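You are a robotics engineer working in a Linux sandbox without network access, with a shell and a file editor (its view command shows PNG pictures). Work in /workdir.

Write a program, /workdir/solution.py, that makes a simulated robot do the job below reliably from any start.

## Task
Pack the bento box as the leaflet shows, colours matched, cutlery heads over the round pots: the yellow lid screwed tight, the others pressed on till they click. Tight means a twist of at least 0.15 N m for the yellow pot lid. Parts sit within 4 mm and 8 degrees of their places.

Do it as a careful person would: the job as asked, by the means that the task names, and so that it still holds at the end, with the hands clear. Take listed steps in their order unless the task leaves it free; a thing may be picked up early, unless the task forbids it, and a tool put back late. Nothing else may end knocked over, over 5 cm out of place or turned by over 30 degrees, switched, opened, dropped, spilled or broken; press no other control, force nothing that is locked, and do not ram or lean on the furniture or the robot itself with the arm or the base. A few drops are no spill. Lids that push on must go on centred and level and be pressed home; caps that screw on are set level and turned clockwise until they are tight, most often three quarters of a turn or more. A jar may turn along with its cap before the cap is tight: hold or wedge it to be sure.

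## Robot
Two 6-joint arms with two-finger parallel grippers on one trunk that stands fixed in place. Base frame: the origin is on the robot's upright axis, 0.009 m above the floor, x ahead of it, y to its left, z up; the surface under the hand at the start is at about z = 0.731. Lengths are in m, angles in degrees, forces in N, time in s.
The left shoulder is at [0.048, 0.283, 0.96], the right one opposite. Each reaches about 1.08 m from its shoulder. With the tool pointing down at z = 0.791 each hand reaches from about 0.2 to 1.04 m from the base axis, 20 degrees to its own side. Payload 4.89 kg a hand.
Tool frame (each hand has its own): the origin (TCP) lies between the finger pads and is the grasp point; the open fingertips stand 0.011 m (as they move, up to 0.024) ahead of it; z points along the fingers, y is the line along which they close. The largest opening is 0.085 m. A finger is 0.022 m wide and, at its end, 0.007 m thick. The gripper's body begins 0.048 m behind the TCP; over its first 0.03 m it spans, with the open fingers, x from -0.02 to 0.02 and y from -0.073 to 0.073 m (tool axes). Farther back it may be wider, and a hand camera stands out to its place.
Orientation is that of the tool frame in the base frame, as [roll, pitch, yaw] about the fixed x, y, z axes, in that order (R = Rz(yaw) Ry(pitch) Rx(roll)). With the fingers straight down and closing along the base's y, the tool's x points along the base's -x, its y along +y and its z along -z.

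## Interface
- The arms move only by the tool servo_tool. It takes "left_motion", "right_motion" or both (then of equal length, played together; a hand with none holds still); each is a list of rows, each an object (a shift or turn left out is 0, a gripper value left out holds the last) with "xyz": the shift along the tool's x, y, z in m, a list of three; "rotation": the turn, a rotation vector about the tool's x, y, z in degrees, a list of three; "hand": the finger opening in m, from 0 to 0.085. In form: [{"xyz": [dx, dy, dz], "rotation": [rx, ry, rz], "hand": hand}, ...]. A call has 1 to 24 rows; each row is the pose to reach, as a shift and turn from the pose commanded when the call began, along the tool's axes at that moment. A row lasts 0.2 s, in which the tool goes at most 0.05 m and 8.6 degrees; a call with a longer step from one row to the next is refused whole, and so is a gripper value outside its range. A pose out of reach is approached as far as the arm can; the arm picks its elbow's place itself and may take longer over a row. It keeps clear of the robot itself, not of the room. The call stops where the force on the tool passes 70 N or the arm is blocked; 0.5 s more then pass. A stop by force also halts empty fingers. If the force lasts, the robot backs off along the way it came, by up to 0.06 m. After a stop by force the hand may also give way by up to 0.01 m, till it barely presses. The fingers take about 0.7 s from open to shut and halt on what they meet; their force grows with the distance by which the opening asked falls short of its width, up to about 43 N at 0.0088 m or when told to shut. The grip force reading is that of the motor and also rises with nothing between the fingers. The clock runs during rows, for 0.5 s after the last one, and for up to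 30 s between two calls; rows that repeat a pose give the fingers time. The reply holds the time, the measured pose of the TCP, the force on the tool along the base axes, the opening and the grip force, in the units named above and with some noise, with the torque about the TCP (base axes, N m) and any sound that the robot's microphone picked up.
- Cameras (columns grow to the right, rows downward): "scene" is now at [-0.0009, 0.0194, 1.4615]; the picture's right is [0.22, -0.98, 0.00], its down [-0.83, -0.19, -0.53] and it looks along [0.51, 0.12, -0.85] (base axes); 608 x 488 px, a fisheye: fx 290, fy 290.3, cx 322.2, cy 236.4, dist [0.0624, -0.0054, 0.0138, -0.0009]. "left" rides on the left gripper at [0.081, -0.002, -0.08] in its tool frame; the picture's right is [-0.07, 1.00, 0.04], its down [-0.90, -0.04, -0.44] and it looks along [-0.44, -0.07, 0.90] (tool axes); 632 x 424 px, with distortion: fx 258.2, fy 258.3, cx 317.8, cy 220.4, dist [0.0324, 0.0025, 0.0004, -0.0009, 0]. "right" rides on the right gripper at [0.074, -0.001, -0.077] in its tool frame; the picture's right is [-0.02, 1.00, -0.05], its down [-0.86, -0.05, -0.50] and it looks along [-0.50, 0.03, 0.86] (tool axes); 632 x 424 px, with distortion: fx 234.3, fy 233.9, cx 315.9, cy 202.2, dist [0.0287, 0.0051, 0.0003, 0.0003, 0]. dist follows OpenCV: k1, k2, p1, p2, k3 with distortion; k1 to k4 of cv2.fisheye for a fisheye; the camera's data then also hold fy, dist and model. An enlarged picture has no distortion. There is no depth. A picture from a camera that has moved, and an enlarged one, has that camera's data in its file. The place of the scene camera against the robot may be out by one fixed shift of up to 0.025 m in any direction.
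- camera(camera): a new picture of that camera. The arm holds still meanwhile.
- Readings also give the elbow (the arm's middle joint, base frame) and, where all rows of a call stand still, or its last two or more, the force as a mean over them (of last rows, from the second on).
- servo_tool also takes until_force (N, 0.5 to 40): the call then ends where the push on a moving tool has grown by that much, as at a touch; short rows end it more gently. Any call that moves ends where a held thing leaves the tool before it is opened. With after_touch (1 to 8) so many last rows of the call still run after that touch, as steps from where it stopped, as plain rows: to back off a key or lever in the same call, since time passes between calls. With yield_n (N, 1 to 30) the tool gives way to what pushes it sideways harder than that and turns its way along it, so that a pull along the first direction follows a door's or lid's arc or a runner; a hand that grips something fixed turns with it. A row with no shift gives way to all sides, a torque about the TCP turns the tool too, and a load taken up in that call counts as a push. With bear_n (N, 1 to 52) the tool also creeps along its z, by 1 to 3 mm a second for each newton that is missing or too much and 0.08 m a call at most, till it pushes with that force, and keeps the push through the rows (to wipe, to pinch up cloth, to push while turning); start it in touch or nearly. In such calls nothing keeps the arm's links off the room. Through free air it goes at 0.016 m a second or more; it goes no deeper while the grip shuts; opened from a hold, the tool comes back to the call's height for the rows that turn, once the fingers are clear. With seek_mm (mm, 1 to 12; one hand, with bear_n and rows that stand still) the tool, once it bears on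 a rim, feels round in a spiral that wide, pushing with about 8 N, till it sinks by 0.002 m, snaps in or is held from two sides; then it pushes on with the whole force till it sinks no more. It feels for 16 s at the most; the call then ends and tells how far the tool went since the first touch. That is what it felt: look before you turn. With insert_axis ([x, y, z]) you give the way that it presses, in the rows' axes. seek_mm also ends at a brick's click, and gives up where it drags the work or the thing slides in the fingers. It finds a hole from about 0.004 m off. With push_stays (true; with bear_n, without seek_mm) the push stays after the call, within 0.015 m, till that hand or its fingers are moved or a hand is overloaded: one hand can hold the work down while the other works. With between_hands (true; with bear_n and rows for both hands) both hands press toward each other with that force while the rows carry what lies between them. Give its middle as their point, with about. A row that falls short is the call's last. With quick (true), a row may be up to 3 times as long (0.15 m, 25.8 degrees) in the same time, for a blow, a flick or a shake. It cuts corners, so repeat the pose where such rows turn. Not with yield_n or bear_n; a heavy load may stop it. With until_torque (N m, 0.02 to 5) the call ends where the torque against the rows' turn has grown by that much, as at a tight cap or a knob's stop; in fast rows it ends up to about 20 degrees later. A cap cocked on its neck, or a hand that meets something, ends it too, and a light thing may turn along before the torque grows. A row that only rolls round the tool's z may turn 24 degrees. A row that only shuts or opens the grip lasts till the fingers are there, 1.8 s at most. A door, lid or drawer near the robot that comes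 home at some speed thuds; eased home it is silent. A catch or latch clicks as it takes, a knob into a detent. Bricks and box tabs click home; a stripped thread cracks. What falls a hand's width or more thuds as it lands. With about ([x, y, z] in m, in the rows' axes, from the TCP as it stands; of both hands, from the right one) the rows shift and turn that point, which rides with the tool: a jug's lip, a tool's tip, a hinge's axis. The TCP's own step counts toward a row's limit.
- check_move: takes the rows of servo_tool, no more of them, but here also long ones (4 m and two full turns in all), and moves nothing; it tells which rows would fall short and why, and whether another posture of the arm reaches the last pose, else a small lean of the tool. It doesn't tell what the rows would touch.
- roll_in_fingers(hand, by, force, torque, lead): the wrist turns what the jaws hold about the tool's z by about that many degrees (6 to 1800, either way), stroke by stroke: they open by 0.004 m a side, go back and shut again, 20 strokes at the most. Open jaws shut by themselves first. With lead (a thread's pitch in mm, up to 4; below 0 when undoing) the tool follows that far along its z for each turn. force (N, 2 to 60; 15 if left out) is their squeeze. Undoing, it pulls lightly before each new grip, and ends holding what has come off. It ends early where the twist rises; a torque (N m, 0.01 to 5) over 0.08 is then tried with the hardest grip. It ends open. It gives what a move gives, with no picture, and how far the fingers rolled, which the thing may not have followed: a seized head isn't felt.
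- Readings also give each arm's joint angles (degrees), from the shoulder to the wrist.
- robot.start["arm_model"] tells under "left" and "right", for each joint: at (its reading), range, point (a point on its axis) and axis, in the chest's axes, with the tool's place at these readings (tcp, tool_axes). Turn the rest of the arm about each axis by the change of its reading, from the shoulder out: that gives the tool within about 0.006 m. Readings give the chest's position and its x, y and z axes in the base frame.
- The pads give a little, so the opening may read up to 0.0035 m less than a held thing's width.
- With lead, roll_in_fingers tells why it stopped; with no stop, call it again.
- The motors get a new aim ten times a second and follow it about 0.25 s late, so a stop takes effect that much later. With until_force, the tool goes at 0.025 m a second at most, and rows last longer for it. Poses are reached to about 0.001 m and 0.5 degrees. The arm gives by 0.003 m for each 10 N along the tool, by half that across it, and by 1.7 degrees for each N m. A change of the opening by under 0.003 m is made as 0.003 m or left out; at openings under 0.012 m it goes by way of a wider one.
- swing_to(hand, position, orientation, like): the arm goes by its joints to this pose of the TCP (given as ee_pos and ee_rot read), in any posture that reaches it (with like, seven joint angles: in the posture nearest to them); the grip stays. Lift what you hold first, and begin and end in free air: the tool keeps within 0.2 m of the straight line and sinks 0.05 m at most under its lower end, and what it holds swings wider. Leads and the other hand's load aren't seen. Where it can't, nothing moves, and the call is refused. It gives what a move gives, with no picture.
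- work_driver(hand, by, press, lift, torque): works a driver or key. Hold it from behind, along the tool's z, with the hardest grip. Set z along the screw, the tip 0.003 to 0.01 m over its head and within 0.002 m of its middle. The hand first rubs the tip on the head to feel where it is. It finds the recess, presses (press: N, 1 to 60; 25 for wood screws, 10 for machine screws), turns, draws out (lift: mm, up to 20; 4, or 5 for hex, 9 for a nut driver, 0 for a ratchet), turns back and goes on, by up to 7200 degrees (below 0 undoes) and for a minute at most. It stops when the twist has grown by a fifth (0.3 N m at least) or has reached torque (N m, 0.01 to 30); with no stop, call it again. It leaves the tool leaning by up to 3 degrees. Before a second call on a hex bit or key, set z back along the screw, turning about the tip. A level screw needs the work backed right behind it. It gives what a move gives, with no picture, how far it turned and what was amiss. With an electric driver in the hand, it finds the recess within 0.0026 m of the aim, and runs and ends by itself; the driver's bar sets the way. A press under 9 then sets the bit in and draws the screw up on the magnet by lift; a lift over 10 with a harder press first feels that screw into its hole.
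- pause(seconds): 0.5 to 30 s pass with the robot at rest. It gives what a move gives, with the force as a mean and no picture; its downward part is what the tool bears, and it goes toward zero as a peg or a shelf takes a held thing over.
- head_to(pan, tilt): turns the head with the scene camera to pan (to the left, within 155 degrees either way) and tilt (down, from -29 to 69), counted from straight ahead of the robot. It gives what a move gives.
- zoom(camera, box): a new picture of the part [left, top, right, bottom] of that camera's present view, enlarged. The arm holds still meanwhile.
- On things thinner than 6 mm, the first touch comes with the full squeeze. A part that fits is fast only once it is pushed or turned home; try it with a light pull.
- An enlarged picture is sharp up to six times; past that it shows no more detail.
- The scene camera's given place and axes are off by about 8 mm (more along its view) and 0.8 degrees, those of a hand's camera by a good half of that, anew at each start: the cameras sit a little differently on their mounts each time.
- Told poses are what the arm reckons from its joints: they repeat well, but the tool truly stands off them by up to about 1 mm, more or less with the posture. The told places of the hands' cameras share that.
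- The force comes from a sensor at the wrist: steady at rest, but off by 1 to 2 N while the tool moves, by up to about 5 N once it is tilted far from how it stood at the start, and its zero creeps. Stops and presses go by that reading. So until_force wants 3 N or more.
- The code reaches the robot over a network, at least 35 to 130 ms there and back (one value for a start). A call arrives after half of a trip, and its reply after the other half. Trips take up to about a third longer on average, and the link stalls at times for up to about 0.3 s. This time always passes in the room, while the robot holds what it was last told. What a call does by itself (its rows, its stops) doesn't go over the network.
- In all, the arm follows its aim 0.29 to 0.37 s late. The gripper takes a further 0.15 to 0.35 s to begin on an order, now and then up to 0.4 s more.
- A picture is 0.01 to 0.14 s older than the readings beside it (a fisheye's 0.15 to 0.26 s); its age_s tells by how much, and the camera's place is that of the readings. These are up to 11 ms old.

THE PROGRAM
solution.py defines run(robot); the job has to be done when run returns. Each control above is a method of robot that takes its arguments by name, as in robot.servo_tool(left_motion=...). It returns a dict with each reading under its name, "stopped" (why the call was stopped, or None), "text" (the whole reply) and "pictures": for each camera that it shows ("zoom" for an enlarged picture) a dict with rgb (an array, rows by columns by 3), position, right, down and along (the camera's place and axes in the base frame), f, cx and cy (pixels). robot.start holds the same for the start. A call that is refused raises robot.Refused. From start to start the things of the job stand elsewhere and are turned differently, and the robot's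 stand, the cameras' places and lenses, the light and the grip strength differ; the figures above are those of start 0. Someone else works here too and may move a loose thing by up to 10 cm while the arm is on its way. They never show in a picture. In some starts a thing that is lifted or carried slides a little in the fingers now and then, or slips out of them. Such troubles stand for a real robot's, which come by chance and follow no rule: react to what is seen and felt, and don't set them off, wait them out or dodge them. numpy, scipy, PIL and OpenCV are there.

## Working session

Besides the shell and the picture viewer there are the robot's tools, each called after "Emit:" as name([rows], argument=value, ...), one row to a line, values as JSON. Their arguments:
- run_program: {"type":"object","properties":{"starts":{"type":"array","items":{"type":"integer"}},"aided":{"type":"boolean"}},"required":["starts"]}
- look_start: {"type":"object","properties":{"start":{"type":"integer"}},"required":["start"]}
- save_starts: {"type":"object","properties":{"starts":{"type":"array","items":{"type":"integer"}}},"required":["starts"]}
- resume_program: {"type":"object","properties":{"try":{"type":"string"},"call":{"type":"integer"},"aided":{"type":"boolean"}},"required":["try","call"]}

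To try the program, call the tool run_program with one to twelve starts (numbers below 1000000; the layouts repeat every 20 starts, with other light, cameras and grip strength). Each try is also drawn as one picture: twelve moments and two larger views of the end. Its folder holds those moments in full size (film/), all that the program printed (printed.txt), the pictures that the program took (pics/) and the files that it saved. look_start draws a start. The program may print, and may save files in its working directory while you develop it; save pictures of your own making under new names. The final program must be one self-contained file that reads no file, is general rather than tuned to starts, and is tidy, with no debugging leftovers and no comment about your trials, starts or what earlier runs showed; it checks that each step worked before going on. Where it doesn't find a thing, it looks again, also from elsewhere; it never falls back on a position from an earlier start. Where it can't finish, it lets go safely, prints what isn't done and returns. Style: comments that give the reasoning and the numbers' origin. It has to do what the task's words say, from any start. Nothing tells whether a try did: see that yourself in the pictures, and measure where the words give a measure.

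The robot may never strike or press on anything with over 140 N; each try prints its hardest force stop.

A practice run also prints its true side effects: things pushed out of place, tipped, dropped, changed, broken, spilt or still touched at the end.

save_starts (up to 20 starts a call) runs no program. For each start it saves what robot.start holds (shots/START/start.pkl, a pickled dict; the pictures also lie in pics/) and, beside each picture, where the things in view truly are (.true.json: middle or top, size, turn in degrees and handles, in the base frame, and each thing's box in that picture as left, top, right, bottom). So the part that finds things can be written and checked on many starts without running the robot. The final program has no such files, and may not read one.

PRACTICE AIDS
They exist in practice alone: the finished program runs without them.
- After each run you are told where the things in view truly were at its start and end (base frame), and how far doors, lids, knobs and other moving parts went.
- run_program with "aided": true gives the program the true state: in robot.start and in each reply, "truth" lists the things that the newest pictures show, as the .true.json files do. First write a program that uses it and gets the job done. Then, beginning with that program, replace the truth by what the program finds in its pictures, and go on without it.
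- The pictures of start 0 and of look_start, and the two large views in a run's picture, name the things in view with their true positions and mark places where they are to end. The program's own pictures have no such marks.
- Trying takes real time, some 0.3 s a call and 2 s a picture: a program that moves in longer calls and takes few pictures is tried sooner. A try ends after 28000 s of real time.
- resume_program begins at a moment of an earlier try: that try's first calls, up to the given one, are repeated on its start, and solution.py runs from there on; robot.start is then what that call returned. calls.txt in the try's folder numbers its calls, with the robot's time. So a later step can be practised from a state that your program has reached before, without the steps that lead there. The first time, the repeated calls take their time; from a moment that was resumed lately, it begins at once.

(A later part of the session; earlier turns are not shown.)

Emit:
run_program(starts=[178,179,180,181,182,183,184,185,188,189,193,194])

```text
start 178: the program ran to its end; ended at 1004 s after 551 calls; force stops 0; side effects: none; picture: runs/064_start178/film.png
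truly, at the start (base frame, m): bento box middle [0.584, 0.051, 0.776], turned -3.0 degrees; ice pack middle [0.299, 0.088, 0.762], turned 175.0 degrees; divider middle [0.369, -0.16, 0.762], turned 88.0 degrees; divider middle [0.425, -0.145, 0.767], turned 89.0 degrees; lettuce tub middle [0.477, -0.071, 0.759], turned -16.0 degrees; mince tub middle [0.537, -0.16, 0.759], turned -61.0 degrees; salsa pot middle [0.505, -0.339, 0.759], turned 162.0 degrees; dressing pot middle [0.495, -0.26, 0.759], turned -136.0 degrees; travel fork middle [0.318, 0.411, 0.745], turned 99.0 degrees; travel spoon middle [0.343, 0.185, 0.745], turned 98.0 degrees; cutlery rest middle [0.418, 0.112, 0.747], turned 96.0 degrees; green tub lid middle [0.694, -0.116, 0.746], turned -150.0 degrees; brown tub lid middle [0.409, -0.263, 0.746], turned -154.0 degrees; red pot lid middle [0.691, -0.347, 0.746], turned 36.0 degrees; yellow pot lid middle [0.33, -0.119, 0.746], turned -92.0 degrees; bento lid middle [0.576, 0.387, 0.758], turned 61.0 degrees
truly, at the end (base frame, m): bento box middle [0.586, 0.052, 0.776], turned -3.0 degrees; green tub lid middle [0.531, 0.096, 0.779], turned 178.0 degrees; bento lid middle [0.586, 0.052, 0.82], turned -3.0 degrees
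the mince tub is no longer where it was seen; trying again
the fork has to be set down for another grasp; trying again
left: [] calls 551 cpu 95

start 179: the program ran to its end; ended at 1014 s after 544 calls; force stops 0; side effects: none; picture: runs/064_start179/film.png
truly, at the start (base frame, m): bento box middle [0.533, -0.032, 0.774], turned -116.0 degrees; ice pack middle [0.37, -0.041, 0.76], turned 7.0 degrees; divider middle [0.601, -0.225, 0.765], turned 105.0 degrees; divider middle [0.641, -0.227, 0.765], turned 105.0 degrees; lettuce tub middle [0.671, -0.099, 0.757], turned -119.0 degrees; mince tub middle [0.384, -0.485, 0.757], turned 168.0 degrees; salsa pot middle [0.43, -0.588, 0.757], turned 99.0 degrees; dressing pot middle [0.833, -0.335, 0.757], turned -148.0 degrees; travel fork middle [0.351, 0.167, 0.742], turned -57.0 degrees; travel spoon middle [0.328, 0.404, 0.742], turned 95.0 degrees; cutlery rest middle [0.408, 0.275, 0.745], turned -85.0 degrees; green tub lid middle [0.444, -0.356, 0.743], turned -140.0 degrees; brown tub lid middle [0.389, -0.223, 0.743], turned 94.0 degrees; red pot lid middle [0.67, -0.335, 0.743], turned -152.0 degrees; yellow pot lid middle [0.665, -0.444, 0.743], turned -54.0 degrees; bento lid middle [0.62, 0.329, 0.756], turned 111.0 degrees
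truly, at the end (base frame, m): bento box middle [0.536, -0.031, 0.774], turned -117.0 degrees; ice pack middle [0.537, -0.032, 0.764], turned 63.0 degrees; divider middle [0.563, 0.022, 0.764], turned -116.0 degrees; divider middle [0.511, -0.084, 0.764], turned -117.0 degrees; lettuce tub middle [0.602, 0.002, 0.761], turned -117.0 degrees; dressing pot middle [0.472, -0.065, 0.761], turned 98.0 degrees; travel fork middle [0.55, -0.038, 0.799], turned -117.0 degrees; travel spoon middle [0.525, -0.024, 0.799], turned -117.0 degrees; cutlery rest middle [0.537, -0.031, 0.793], turned -117.0 degrees; green tub lid middle [0.602, 0.002, 0.778], turned -117.0 degrees; brown tub lid middle [0.524, 0.041, 0.778], turned -117.0 degrees; red pot lid middle [0.549, -0.105, 0.778], turned -178.0 degrees; yellow pot lid middle [0.472, -0.065, 0.778], turned 141.0 degrees; bento lid middle [0.536, -0.031, 0.821], turned -116.0 degrees
the spoon has to be set down for another grasp; trying again
left: [] calls 544 cpu 63

start 180: the program ran to its end; ended at 978 s after 529 calls; force stops 0; side effects: none; picture: runs/064_start180/film.png
truly, at the start (base frame, m): bento box middle [0.504, 0.025, 0.769], turned -91.0 degrees; ice pack middle [0.371, -0.044, 0.754], turned 178.0 degrees; divider middle [0.541, -0.193, 0.76], turned 81.0 degrees; divider middle [0.578, -0.199, 0.76], turned 81.0 degrees; lettuce tub middle [0.671, -0.272, 0.751], turned 143.0 degrees; mince tub middle [0.34, -0.192, 0.751], turned -157.0 degrees; salsa pot middle [0.396, -0.312, 0.751], turned -88.0 degrees; dressing pot middle [0.668, -0.004, 0.751], turned 33.0 degrees; travel fork middle [0.345, 0.497, 0.736], turned -89.0 degrees; travel spoon middle [0.428, 0.261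, 0.736], turned -77.0 degrees; cutlery rest middle [0.558, 0.434, 0.739], turned -11.0 degrees; green tub lid middle [0.474, -0.16, 0.737], turned -109.0 degrees; brown tub lid middle [0.717, -0.443, 0.737], turned 179.0 degrees; red pot lid middle [0.502, -0.358, 0.737], turned -173.0 degrees; yellow pot lid middle [0.54, -0.463, 0.737], turned -97.0 degrees; bento lid middle [0.598, 0.269, 0.75], turned 3.0 degrees
truly, at the end (base frame, m): bento box middle [0.506, 0.027, 0.769], turned -91.0 degrees; dressing pot middle [0.46, -0.033, 0.755], turned 28.0 degrees; cutlery rest middle [0.506, 0.028, 0.789], turned -90.0 degrees; bento lid middle [0.506, 0.027, 0.817], turned 89.0 degrees
left: [] calls 529 cpu 51

start 181: the program ran to its end; ended at 989 s after 517 calls; force stops 0; side effects: none; picture: runs/064_start181/film.png
truly, at the start (base frame, m): bento box middle [0.474, 0.026, 0.778], turned 180.0 degrees; ice pack middle [0.309, -0.051, 0.764], turned 1.0 degrees; divider middle [0.425, -0.519, 0.769], turned -48.0 degrees; divider middle [0.398, -0.544, 0.769], turned -48.0 degrees; lettuce tub middle [0.529, -0.24, 0.761], turned 106.0 degrees; mince tub middle [0.33, -0.218, 0.761], turned -40.0 degrees; salsa pot middle [0.618, -0.139, 0.761], turned -33.0 degrees; dressing pot middle [0.389, -0.396, 0.761], turned 44.0 degrees; travel fork middle [0.354, 0.366, 0.746], turned -102.0 degrees; travel spoon middle [0.342, 0.156, 0.746], turned 72.0 degrees; cutlery rest middle [0.481, 0.337, 0.749], turned -97.0 degrees; green tub lid middle [0.648, -0.463, 0.747], turned -33.0 degrees; brown tub lid middle [0.558, -0.367, 0.747], turned -79.0 degrees; red pot lid middle [0.456, -0.109, 0.747], turned 178.0 degrees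; yellow pot lid middle [0.417, -0.309, 0.747], turned -177.0 degrees; bento lid middle [0.631, 0.279, 0.76], turned -100.0 degrees
truly, at the end (base frame, m): bento box middle [0.476, 0.028, 0.778], turned -180.0 degrees; lettuce tub middle [0.535, -0.016, 0.765], turned 180.0 degrees; salsa pot middle [0.415, -0.016, 0.765], turned 57.0 degrees; cutlery rest middle [0.476, 0.027, 0.797], turned -180.0 degrees; brown tub lid middle [0.535, 0.071, 0.782], turned 0.0 degrees; red pot lid middle [0.415, -0.016, 0.782], turned -16.0 degrees; bento lid middle [0.476, 0.028, 0.825], turned 180.0 degrees; divider rack middle [0.411, -0.532, 0.751], turned 132.0 degrees
left: [] calls 517 cpu 63

start 182: the program ran to its end; ended at 951 s after 521 calls; force stops 0; side effects: none; picture: runs/064_start182/film.png
truly, at the start (base frame, m): bento box middle [0.68, 0.01, 0.769], turned -95.0 degrees; ice pack middle [0.539, 0.074, 0.754], turned 163.0 degrees; divider middle [0.487, -0.132, 0.759], turned -4.0 degrees; divider middle [0.496, -0.171, 0.759], turned -4.0 degrees; lettuce tub middle [0.61, -0.198, 0.751], turned 62.0 degrees; mince tub middle [0.81, -0.157, 0.751], turned -109.0 degrees; salsa pot middle [0.734, -0.363, 0.751], turned 88.0 degrees; dressing pot middle [0.72, -0.186, 0.751], turned 103.0 degrees; travel fork middle [0.5, 0.459, 0.736], turned -86.0 degrees; travel spoon middle [0.469, 0.129, 0.736], turned -105.0 degrees; cutlery rest middle [0.569, 0.324, 0.738], turned -99.0 degrees; green tub lid middle [0.512, -0.42, 0.737], turned 51.0 degrees; brown tub lid middle [0.56, -0.298, 0.737], turned 176.0 degrees; red pot lid middle [0.805, -0.439, 0.737], turned 3.0 degrees; yellow pot lid middle [0.722, -0.526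, 0.737], turned 158.0 degrees; bento lid middle [0.751, 0.328, 0.75], turned 180.0 degrees
truly, at the end (base frame, m): bento box middle [0.684, 0.013, 0.769], turned -96.0 degrees; ice pack middle [0.683, 0.013, 0.758], turned 84.0 degrees; divider middle [0.69, 0.074, 0.758], turned 83.0 degrees; divider middle [0.677, -0.049, 0.758], turned 85.0 degrees; lettuce tub middle [0.735, 0.07, 0.755], turned 84.0 degrees; mince tub middle [0.645, 0.08, 0.755], turned -96.0 degrees; salsa pot middle [0.723, -0.053, 0.755], turned 83.0 degrees; dressing pot middle [0.633, -0.044, 0.755], turned 94.0 degrees; travel fork middle [0.699, 0.013, 0.795], turned -96.0 degrees; travel spoon middle [0.669, 0.015, 0.795], turned -96.0 degrees; cutlery rest middle [0.684, 0.013, 0.789], turned -96.0 degrees; brown tub lid middle [0.645, 0.08, 0.773], turned -95.0 degrees; red pot lid middle [0.723, -0.053, 0.773], turned -3.0 degrees; bento lid middle [0.684, 0.013, 0.818], turned -96.0 degrees
left: [] calls 521 cpu 93

start 183: the program ran to its end; ended at 935 s after 520 calls; force stops 0; side effects: none; picture: runs/064_start183/film.png
truly, at the start (base frame, m): bento box middle [0.553, -0.025, 0.781], turned -167.0 degrees; ice pack middle [0.385, -0.187, 0.767], turned 164.0 degrees; divider middle [0.602, -0.279, 0.772], turned 105.0 degrees; divider middle [0.638, -0.269, 0.772], turned 105.0 degrees; lettuce tub middle [0.511, -0.275, 0.764], turned -92.0 degrees; mince tub middle [0.385, -0.336, 0.764], turned 157.0 degrees; salsa pot middle [0.643, -0.523, 0.764], turned 115.0 degrees; dressing pot middle [0.72, -0.229, 0.764], turned 30.0 degrees; travel fork middle [0.361, 0.277, 0.749], turned -103.0 degrees; travel spoon middle [0.338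, 0.089, 0.749], turned -96.0 degrees; cutlery rest middle [0.425, 0.239, 0.751], turned -100.0 degrees; green tub lid middle [0.376, -0.476, 0.75], turned 119.0 degrees; brown tub lid middle [0.66, -0.441, 0.75], turned 24.0 degrees; red pot lid middle [0.469, -0.536, 0.75], turned 130.0 degrees; yellow pot lid middle [0.463, -0.609, 0.75], turned -99.0 degrees; bento lid middle [0.618, 0.205, 0.763], turned 178.0 degrees
truly, at the end (base frame, m): bento box middle [0.556, -0.023, 0.781], turned -167.0 degrees; ice pack middle [0.555, -0.023, 0.771], turned 13.0 degrees; divider middle [0.615, -0.01, 0.771], turned -168.0 degrees; divider middle [0.497, -0.036, 0.771], turned -166.0 degrees; lettuce tub middle [0.625, -0.053, 0.768], turned -167.0 degrees; mince tub middle [0.605, 0.034, 0.768], turned -167.0 degrees; salsa pot middle [0.506, -0.081, 0.768], turned 38.0 degrees; dressing pot middle [0.487, 0.007, 0.768], turned -52.0 degrees; cutlery rest middle [0.556, -0.024, 0.801], turned -167.0 degrees; brown tub lid middle [0.605, 0.034, 0.785], turned 12.0 degrees; bento lid middle [0.556, -0.023, 0.829], turned -167.0 degrees; divider rack middle [0.62, -0.274, 0.753], turned -75.0 degrees
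left: [] calls 520 cpu 58

start 184: the program ran to its end; ended at 1005 s after 520 calls; force stops 0; side effects: none; picture: runs/064_start184/film.png
truly, at the start (base frame, m): bento box middle [0.589, 0.079, 0.783], turned 105.0 degrees; ice pack middle [0.451, 0.013, 0.768], turned 21.0 degrees; divider middle [0.74, -0.12, 0.774], turned 88.0 degrees; divider middle [0.777, -0.121, 0.774], turned 88.0 degrees; lettuce tub middle [0.615, -0.111, 0.765], turned 60.0 degrees; mince tub middle [0.542, -0.211, 0.765], turned -15.0 degrees; salsa pot middle [0.768, 0.03, 0.765], turned 77.0 degrees; dressing pot middle [0.556, -0.428, 0.765], turned 49.0 degrees; travel fork middle [0.386, 0.455, 0.751], turned -84.0 degrees; travel spoon middle [0.399, 0.23, 0.751], turned 101.0 degrees; cutlery rest middle [0.529, 0.363, 0.753], turned -99.0 degrees; green tub lid middle [0.746, -0.262, 0.752], turned -85.0 degrees; brown tub lid middle [0.646, -0.238, 0.752], turned 178.0 degrees; red pot lid middle [0.527, -0.342, 0.752], turned 41.0 degrees; yellow pot lid middle [0.467, -0.116, 0.752], turned 91.0 degrees; bento lid middle [0.717, 0.413, 0.764], turned -1.0 degrees
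truly, at the end (base frame, m): bento box middle [0.594, 0.08, 0.783], turned 106.0 degrees; ice pack middle [0.596, 0.08, 0.773], turned 106.0 degrees; divider middle [0.61, 0.022, 0.773], turned -75.0 degrees; divider middle [0.579, 0.137, 0.773], turned -74.0 degrees; lettuce tub middle [0.568, 0.011, 0.77], turned -74.0 degrees; mince tub middle [0.652, 0.034, 0.77], turned -75.0 degrees; salsa pot middle [0.537, 0.126, 0.77], turned 92.0 degrees; travel fork middle [0.581, 0.075, 0.807], turned 106.0 degrees; travel spoon middle [0.608, 0.084, 0.807], turned 106.0 degrees; cutlery rest middle [0.594, 0.08, 0.802], turned 106.0 degrees; green tub lid middle [0.568, 0.011, 0.786], turned -74.0 degrees; brown tub lid middle [0.652, 0.034, 0.786], turned 105.0 degrees; yellow pot lid middle [0.621, 0.15, 0.786], turned -142.0 degrees; bento lid middle [0.594, 0.08, 0.83], turned -75.0 degrees
left: [] calls 520 cpu 67

start 185: the program ran to its end; ended at 915 s after 525 calls; force stops 0; side effects: none; picture: runs/064_start185/film.png
truly, at the start (base frame, m): bento box middle [0.493, 0.083, 0.777], turned -100.0 degrees; ice pack middle [0.317, 0.048, 0.762], turned 4.0 degrees; divider middle [0.673, 0.099, 0.768], turned -111.0 degrees; divider middle [0.638, 0.112, 0.768], turned -111.0 degrees; lettuce tub middle [0.434, -0.171, 0.759], turned -175.0 degrees; mince tub middle [0.627, -0.139, 0.759], turned -131.0 degrees; salsa pot middle [0.377, -0.251, 0.759], turned 175.0 degrees; dressing pot middle [0.572, -0.288, 0.759], turned -53.0 degrees; travel fork middle [0.351, 0.226, 0.744], turned 86.0 degrees; travel spoon middle [0.433, 0.355, 0.744], turned 83.0 degrees; cutlery rest middle [0.534, 0.378, 0.747], turned -101.0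 degrees; green tub lid middle [0.47, -0.298, 0.745], turned -32.0 degrees; brown tub lid middle [0.378, -0.398, 0.745], turned 33.0 degrees; red pot lid middle [0.713, -0.354, 0.745], turned -32.0 degrees; yellow pot lid middle [0.624, -0.469, 0.745], turned -151.0 degrees; bento lid middle [0.731, 0.38, 0.758], turned 79.0 degrees
truly, at the end (base frame, m): bento box middle [0.495, 0.085, 0.777], turned -100.0 degrees; ice pack middle [0.496, 0.085, 0.767], turned 80.0 degrees; divider middle [0.485, 0.025, 0.767], turned -101.0 degrees; divider middle [0.506, 0.146, 0.767], turned -100.0 degrees; lettuce tub middle [0.55, 0.138, 0.764], turned -100.0 degrees; mince tub middle [0.461, 0.154, 0.764], turned -100.0 degrees; dressing pot middle [0.439, 0.033, 0.764], turned -72.0 degrees; travel fork middle [0.51, 0.083, 0.803], turned -100.0 degrees; travel spoon middle [0.481, 0.088, 0.803], turned -100.0 degrees; cutlery rest middle [0.495, 0.086, 0.797], turned -100.0 degrees; red pot lid middle [0.529, 0.016, 0.781], turned -42.0 degrees; bento lid middle [0.495, 0.085, 0.826], turned 80.0 degrees
left: [] calls 525 cpu 54

start 188: the program ran to its end; ended at 966 s after 534 calls; force stops 0; side effects: none; picture: runs/064_start188/film.png
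truly, at the start (base frame, m): bento box middle [0.706, -0.012, 0.769], turned -85.0 degrees; ice pack middle [0.538, 0.021, 0.754], turned -3.0 degrees; divider middle [0.643, -0.569, 0.759], turned 92.0 degrees; divider middle [0.682, -0.567, 0.759], turned -88.0 degrees; lettuce tub middle [0.483, -0.189, 0.75], turned -19.0 degrees; mince tub middle [0.556, -0.296, 0.75], turned 81.0 degrees; salsa pot middle [0.753, -0.535, 0.75], turned -82.0 degrees; dressing pot middle [0.535, -0.117, 0.75], turned -11.0 degrees; travel fork middle [0.475, 0.049, 0.735], turned 77.0 degrees; travel spoon middle [0.425, 0.326, 0.735], turned 99.0 degrees; cutlery rest middle [0.499, 0.269, 0.738], turned -92.0 degrees; green tub lid middle [0.506, -0.379, 0.736], turned -17.0 degrees; brown tub lid middle [0.503, -0.532, 0.736], turned -93.0 degrees; red pot lid middle [0.712, -0.399, 0.736], turned -109.0 degrees; yellow pot lid middle [0.721, -0.284, 0.736], turned 34.0 degrees; bento lid middle [0.68, 0.31, 0.749], turned -94.0 degrees
truly, at the end (base frame, m): bento box middle [0.708, -0.01, 0.769], turned -85.0 degrees; ice pack middle [0.709, -0.01, 0.758], turned -85.0 degrees; lettuce tub middle [0.748, 0.057, 0.755], turned -85.0 degrees; mince tub middle [0.656, 0.048, 0.755], turned -85.0 degrees; dressing pot middle [0.668, -0.077, 0.755], turned -17.0 degrees; travel fork middle [0.724, -0.008, 0.795], turned -85.0 degrees; travel spoon middle [0.694, -0.01, 0.795], turned -84.0 degrees; cutlery rest middle [0.709, -0.01, 0.789], turned -85.0 degrees; green tub lid middle [0.748, 0.057, 0.773], turned -84.0 degrees; red pot lid middle [0.759, -0.068, 0.773], turned -105.0 degrees; yellow pot lid middle [0.668, -0.077, 0.773], turned 174.0 degrees; bento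 lid middle [0.708, -0.01, 0.818], turned 95.0 degrees
the brown lid is no longer where it was seen; trying again
left: [] calls 534 cpu 60

start 189: the program ran to its end; ended at 1526 s after 784 calls; force stops 0; side effects: bento case is still touched; picture: runs/064_start189/film.png
truly, at the start (base frame, m): bento box middle [0.649, -0.123, 0.771], turned -98.0 degrees; ice pack middle [0.48, 0.03, 0.758], turned -161.0 degrees; divider middle [0.463, -0.553, 0.763], turned -74.0 degrees; divider middle [0.431, -0.562, 0.763], turned -74.0 degrees; lettuce tub middle [0.784, -0.225, 0.755], turned -91.0 degrees; mince tub middle [0.699, -0.355, 0.755], turned -72.0 degrees; salsa pot middle [0.443, -0.354, 0.755], turned -75.0 degrees; dressing pot middle [0.705, -0.429, 0.755], turned 114.0 degrees; travel fork middle [0.459, -0.161, 0.742], turned -115.0 degrees; travel spoon middle [0.478, 0.338, 0.742], turned -81.0 degrees; cutlery rest middle [0.53, 0.232, 0.744], turned -116.0 degrees; green tub lid middle [0.519, -0.319, 0.743], turned 10.0 degrees; brown tub lid middle [0.541, -0.406, 0.743], turned -79.0 degrees; red pot lid middle [0.863, -0.431, 0.743], turned -157.0 degrees; yellow pot lid middle [0.593, -0.595, 0.743], turned -141.0 degrees; bento lid middle [0.736, 0.219, 0.754], turned -123.0 degrees
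truly, at the end (base frame, m): bento box middle [0.647, -0.124, 0.771], turned -99.0 degrees; ice pack middle [0.648, -0.124, 0.762], turned -99.0 degrees; divider middle [0.656, -0.07, 0.762], turned 81.0 degrees; divider middle [0.639, -0.177, 0.762], turned 80.0 degrees; lettuce tub middle [0.695, -0.076, 0.759], turned -99.0 degrees; mince tub middle [0.617, -0.064, 0.759], turned 81.0 degrees; salsa pot middle [0.678, -0.184, 0.759], turned -86.0 degrees; travel fork middle [0.459, -0.161, 0.742], turned -115.0 degrees; travel spoon middle [0.478, 0.338, 0.742], turned -81.0 degrees; cutlery rest middle [0.53, 0.232, 0.744], turned -116.0 degrees; green tub lid middle [0.695, -0.077, 0.776], turned 81.0 degrees; brown tub lid middle [0.617, -0.064, 0.774], turned 81.0 degrees; red pot lid middle [0.678, -0.184, 0.775], turned 149.0 degrees; yellow pot lid middle [0.599, -0.172, 0.775], turned -57.0 degrees; bento lid middle [0.736, 0.219, 0.754], turned -123.0 degrees; leaflet middle [0.957, -0.177, 0.87], turned -100.0 degrees
the green lid does not lie true; trying again
the fingers did not get round the green lid; trying again
the green lid is not where it was seen; trying again
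the green lid is not where it was seen; trying again
the fingers did not get round the green lid; trying again
the fingers did not get round the green lid; trying again
the fingers did not get round the green lid; trying again
the green lid is not where it was seen; trying again
the fingers did not get round the green lid; trying again
the fingers did not get round the green lid; trying again
the fingers did not get round the green lid; trying again
the fingers did not get round the green lid; trying again
gave up: the fingers did not get round the green lid
left: [['green lid'], ['cutlery rest'], ['spoon', 'fork'], ['box lid']] calls 784 cpu 182

start 193: the program ran to its end; ended at 1025 s after 538 calls; force stops 0; side effects: none; picture: runs/064_start193/film.png
truly, at the start (base frame, m): bento box middle [0.647, 0.074, 0.777], turned -65.0 degrees; ice pack middle [0.472, 0.232, 0.764], turned 10.0 degrees; divider middle [0.653, -0.121, 0.764], turned 75.0 degrees; divider middle [0.709, -0.117, 0.769], turned 74.0 degrees; lettuce tub middle [0.49, -0.274, 0.761], turned 54.0 degrees; mince tub middle [0.775, 0.118, 0.761], turned 90.0 degrees; salsa pot middle [0.513, -0.169, 0.761], turned 82.0 degrees; dressing pot middle [0.777, -0.119, 0.761], turned -56.0 degrees; travel fork middle [0.662, 0.24, 0.747], turned -3.0 degrees; travel spoon middle [0.465, 0.477, 0.747], turned 79.0 degrees; cutlery rest middle [0.522, 0.39, 0.75], turned -94.0 degrees; green tub lid middle [0.513, -0.348, 0.748], turned 23.0 degrees; brown tub lid middle [0.704, -0.287, 0.748], turned 105.0 degrees; red pot lid middle [0.469, 0.024, 0.748], turned 120.0 degrees; yellow pot lid middle [0.625, -0.411, 0.748], turned 12.0 degrees; bento lid middle [0.725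, 0.428, 0.76], turned 57.0 degrees
truly, at the end (base frame, m): bento box middle [0.65, 0.078, 0.777], turned -65.0 degrees; ice pack middle [0.651, 0.079, 0.768], turned 115.0 degrees; divider middle [0.627, 0.128, 0.768], turned -65.0 degrees; divider middle [0.674, 0.028, 0.768], turned -65.0 degrees; mince tub middle [0.589, 0.112, 0.765], turned -65.0 degrees; salsa pot middle [0.711, 0.044, 0.765], turned 106.0 degrees; dressing pot middle [0.638, 0.01, 0.765], turned -35.0 degrees; travel fork middle [0.663, 0.084, 0.801], turned -65.0 degrees; travel spoon middle [0.639, 0.073, 0.801], turned -65.0 degrees; cutlery rest middle [0.651, 0.078, 0.795], turned -65.0 degrees; brown tub lid middle [0.589, 0.112, 0.781], turned 115.0 degrees; red pot lid middle [0.711, 0.044, 0.781], turned 145.0 degrees; bento lid middle [0.65, 0.078, 0.821], turned -65.0 degrees
the fingers did not get round the fork; trying again
left: [] calls 538 cpu 67

start 194: the program ran to its end; ended at 942 s after 540 calls; force stops 0; side effects: none; picture: runs/064_start194/film.png
truly, at the start (base frame, m): bento box middle [0.587, 0.004, 0.766], turned -8.0 degrees; ice pack middle [0.397, -0.012, 0.752], turned -176.0 degrees; divider middle [0.529, 0.179, 0.757], turned -169.0 degrees; divider middle [0.507, 0.226, 0.752], turned -169.0 degrees; lettuce tub middle [0.644, -0.168, 0.75], turned 60.0 degrees; mince tub middle [0.382, -0.204, 0.75], turned -103.0 degrees; salsa pot middle [0.606, -0.264, 0.75], turned -141.0 degrees; dressing pot middle [0.754, -0.341, 0.75], turned 151.0 degrees; travel fork middle [0.369, 0.324, 0.736], turned 91.0 degrees; travel spoon middle [0.402, 0.131, 0.736], turned 40.0 degrees; cutlery rest middle [0.446, 0.334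, 0.738], turned -95.0 degrees; green tub lid middle [0.427, -0.483, 0.737], turned 113.0 degrees; brown tub lid middle [0.516, -0.302, 0.737], turned 40.0 degrees; red pot lid middle [0.367, -0.345, 0.737], turned 16.0 degrees; yellow pot lid middle [0.589, -0.352, 0.737], turned 15.0 degrees; bento lid middle [0.638, 0.416, 0.749], turned -78.0 degrees
truly, at the end (base frame, m): bento box middle [0.59, 0.004, 0.766], turned -7.0 degrees; ice pack middle [0.59, 0.003, 0.756], turned -7.0 degrees; divider middle [0.535, 0.011, 0.756], turned 172.0 degrees; divider middle [0.646, -0.003, 0.756], turned 173.0 degrees; lettuce tub middle [0.539, 0.052, 0.753], turned -7.0 degrees; mince tub middle [0.529, -0.029, 0.753], turned 173.0 degrees; salsa pot middle [0.651, 0.038, 0.753], turned -58.0 degrees; dressing pot middle [0.641, -0.043, 0.753], turned -131.0 degrees; travel spoon middle [0.588, -0.01, 0.789], turned -7.0 degrees; cutlery rest middle [0.59, 0.004, 0.784], turned -7.0 degrees; bento lid middle [0.59, 0.004, 0.81], turned -7.0 degrees
the cutlery rest slipped in the fingers; trying again
the cutlery rest slipped in the fingers; trying again
left: [] calls 540 cpu 54
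```

```bash
cd /workdir && ls runs | tail -15 && grep -n "lie true" runs/064_start189/detail.txt | head; grep -n "==== state" runs/064_start189/detail.txt | head -40; wc -l src/*.py
```

```text
061_start177
062_start168
063_start163
064_start178
064_start179
064_start180
064_start181
064_start182
064_start183
064_start184
064_start185
064_start188
064_start189
064_start193
064_start194
446:!!!! 340 the green lid does not lie true; trying again
33:==== state 52 left [['ice pack']] cpu 53
74:==== state 79 left [['divider', 'divider']] cpu 54
116:==== state 108 left [['divider']] cpu 54
158:==== state 137 left [['lettuce tub', 'mince tub', 'salsa pot', 'dressing pot']] cpu 55
196:==== state 163 left [['lettuce tub', 'mince tub', 'dressing pot']] cpu 56
234:==== state 189 left [['lettuce tub', 'mince tub']] cpu 57
273:==== state 216 left [['lettuce tub']] cpu 58
311:==== state 242 left [['green lid', 'brown lid', 'red lid', 'yellow lid']] cpu 58
401:==== state 311 left [['green lid', 'brown lid', 'red lid']] cpu 60
498:==== state 375 left [['green lid', 'red lid']] cpu 62
546:==== state 406 left [['green lid']] cpu 62
   447 src/a_shapes.py
   290 src/b_vision.py
   218 src/c_hands.py
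   295 src/d_scene.py
   728 src/e_job.py
    15 src/f_run.py
  1993 total
```

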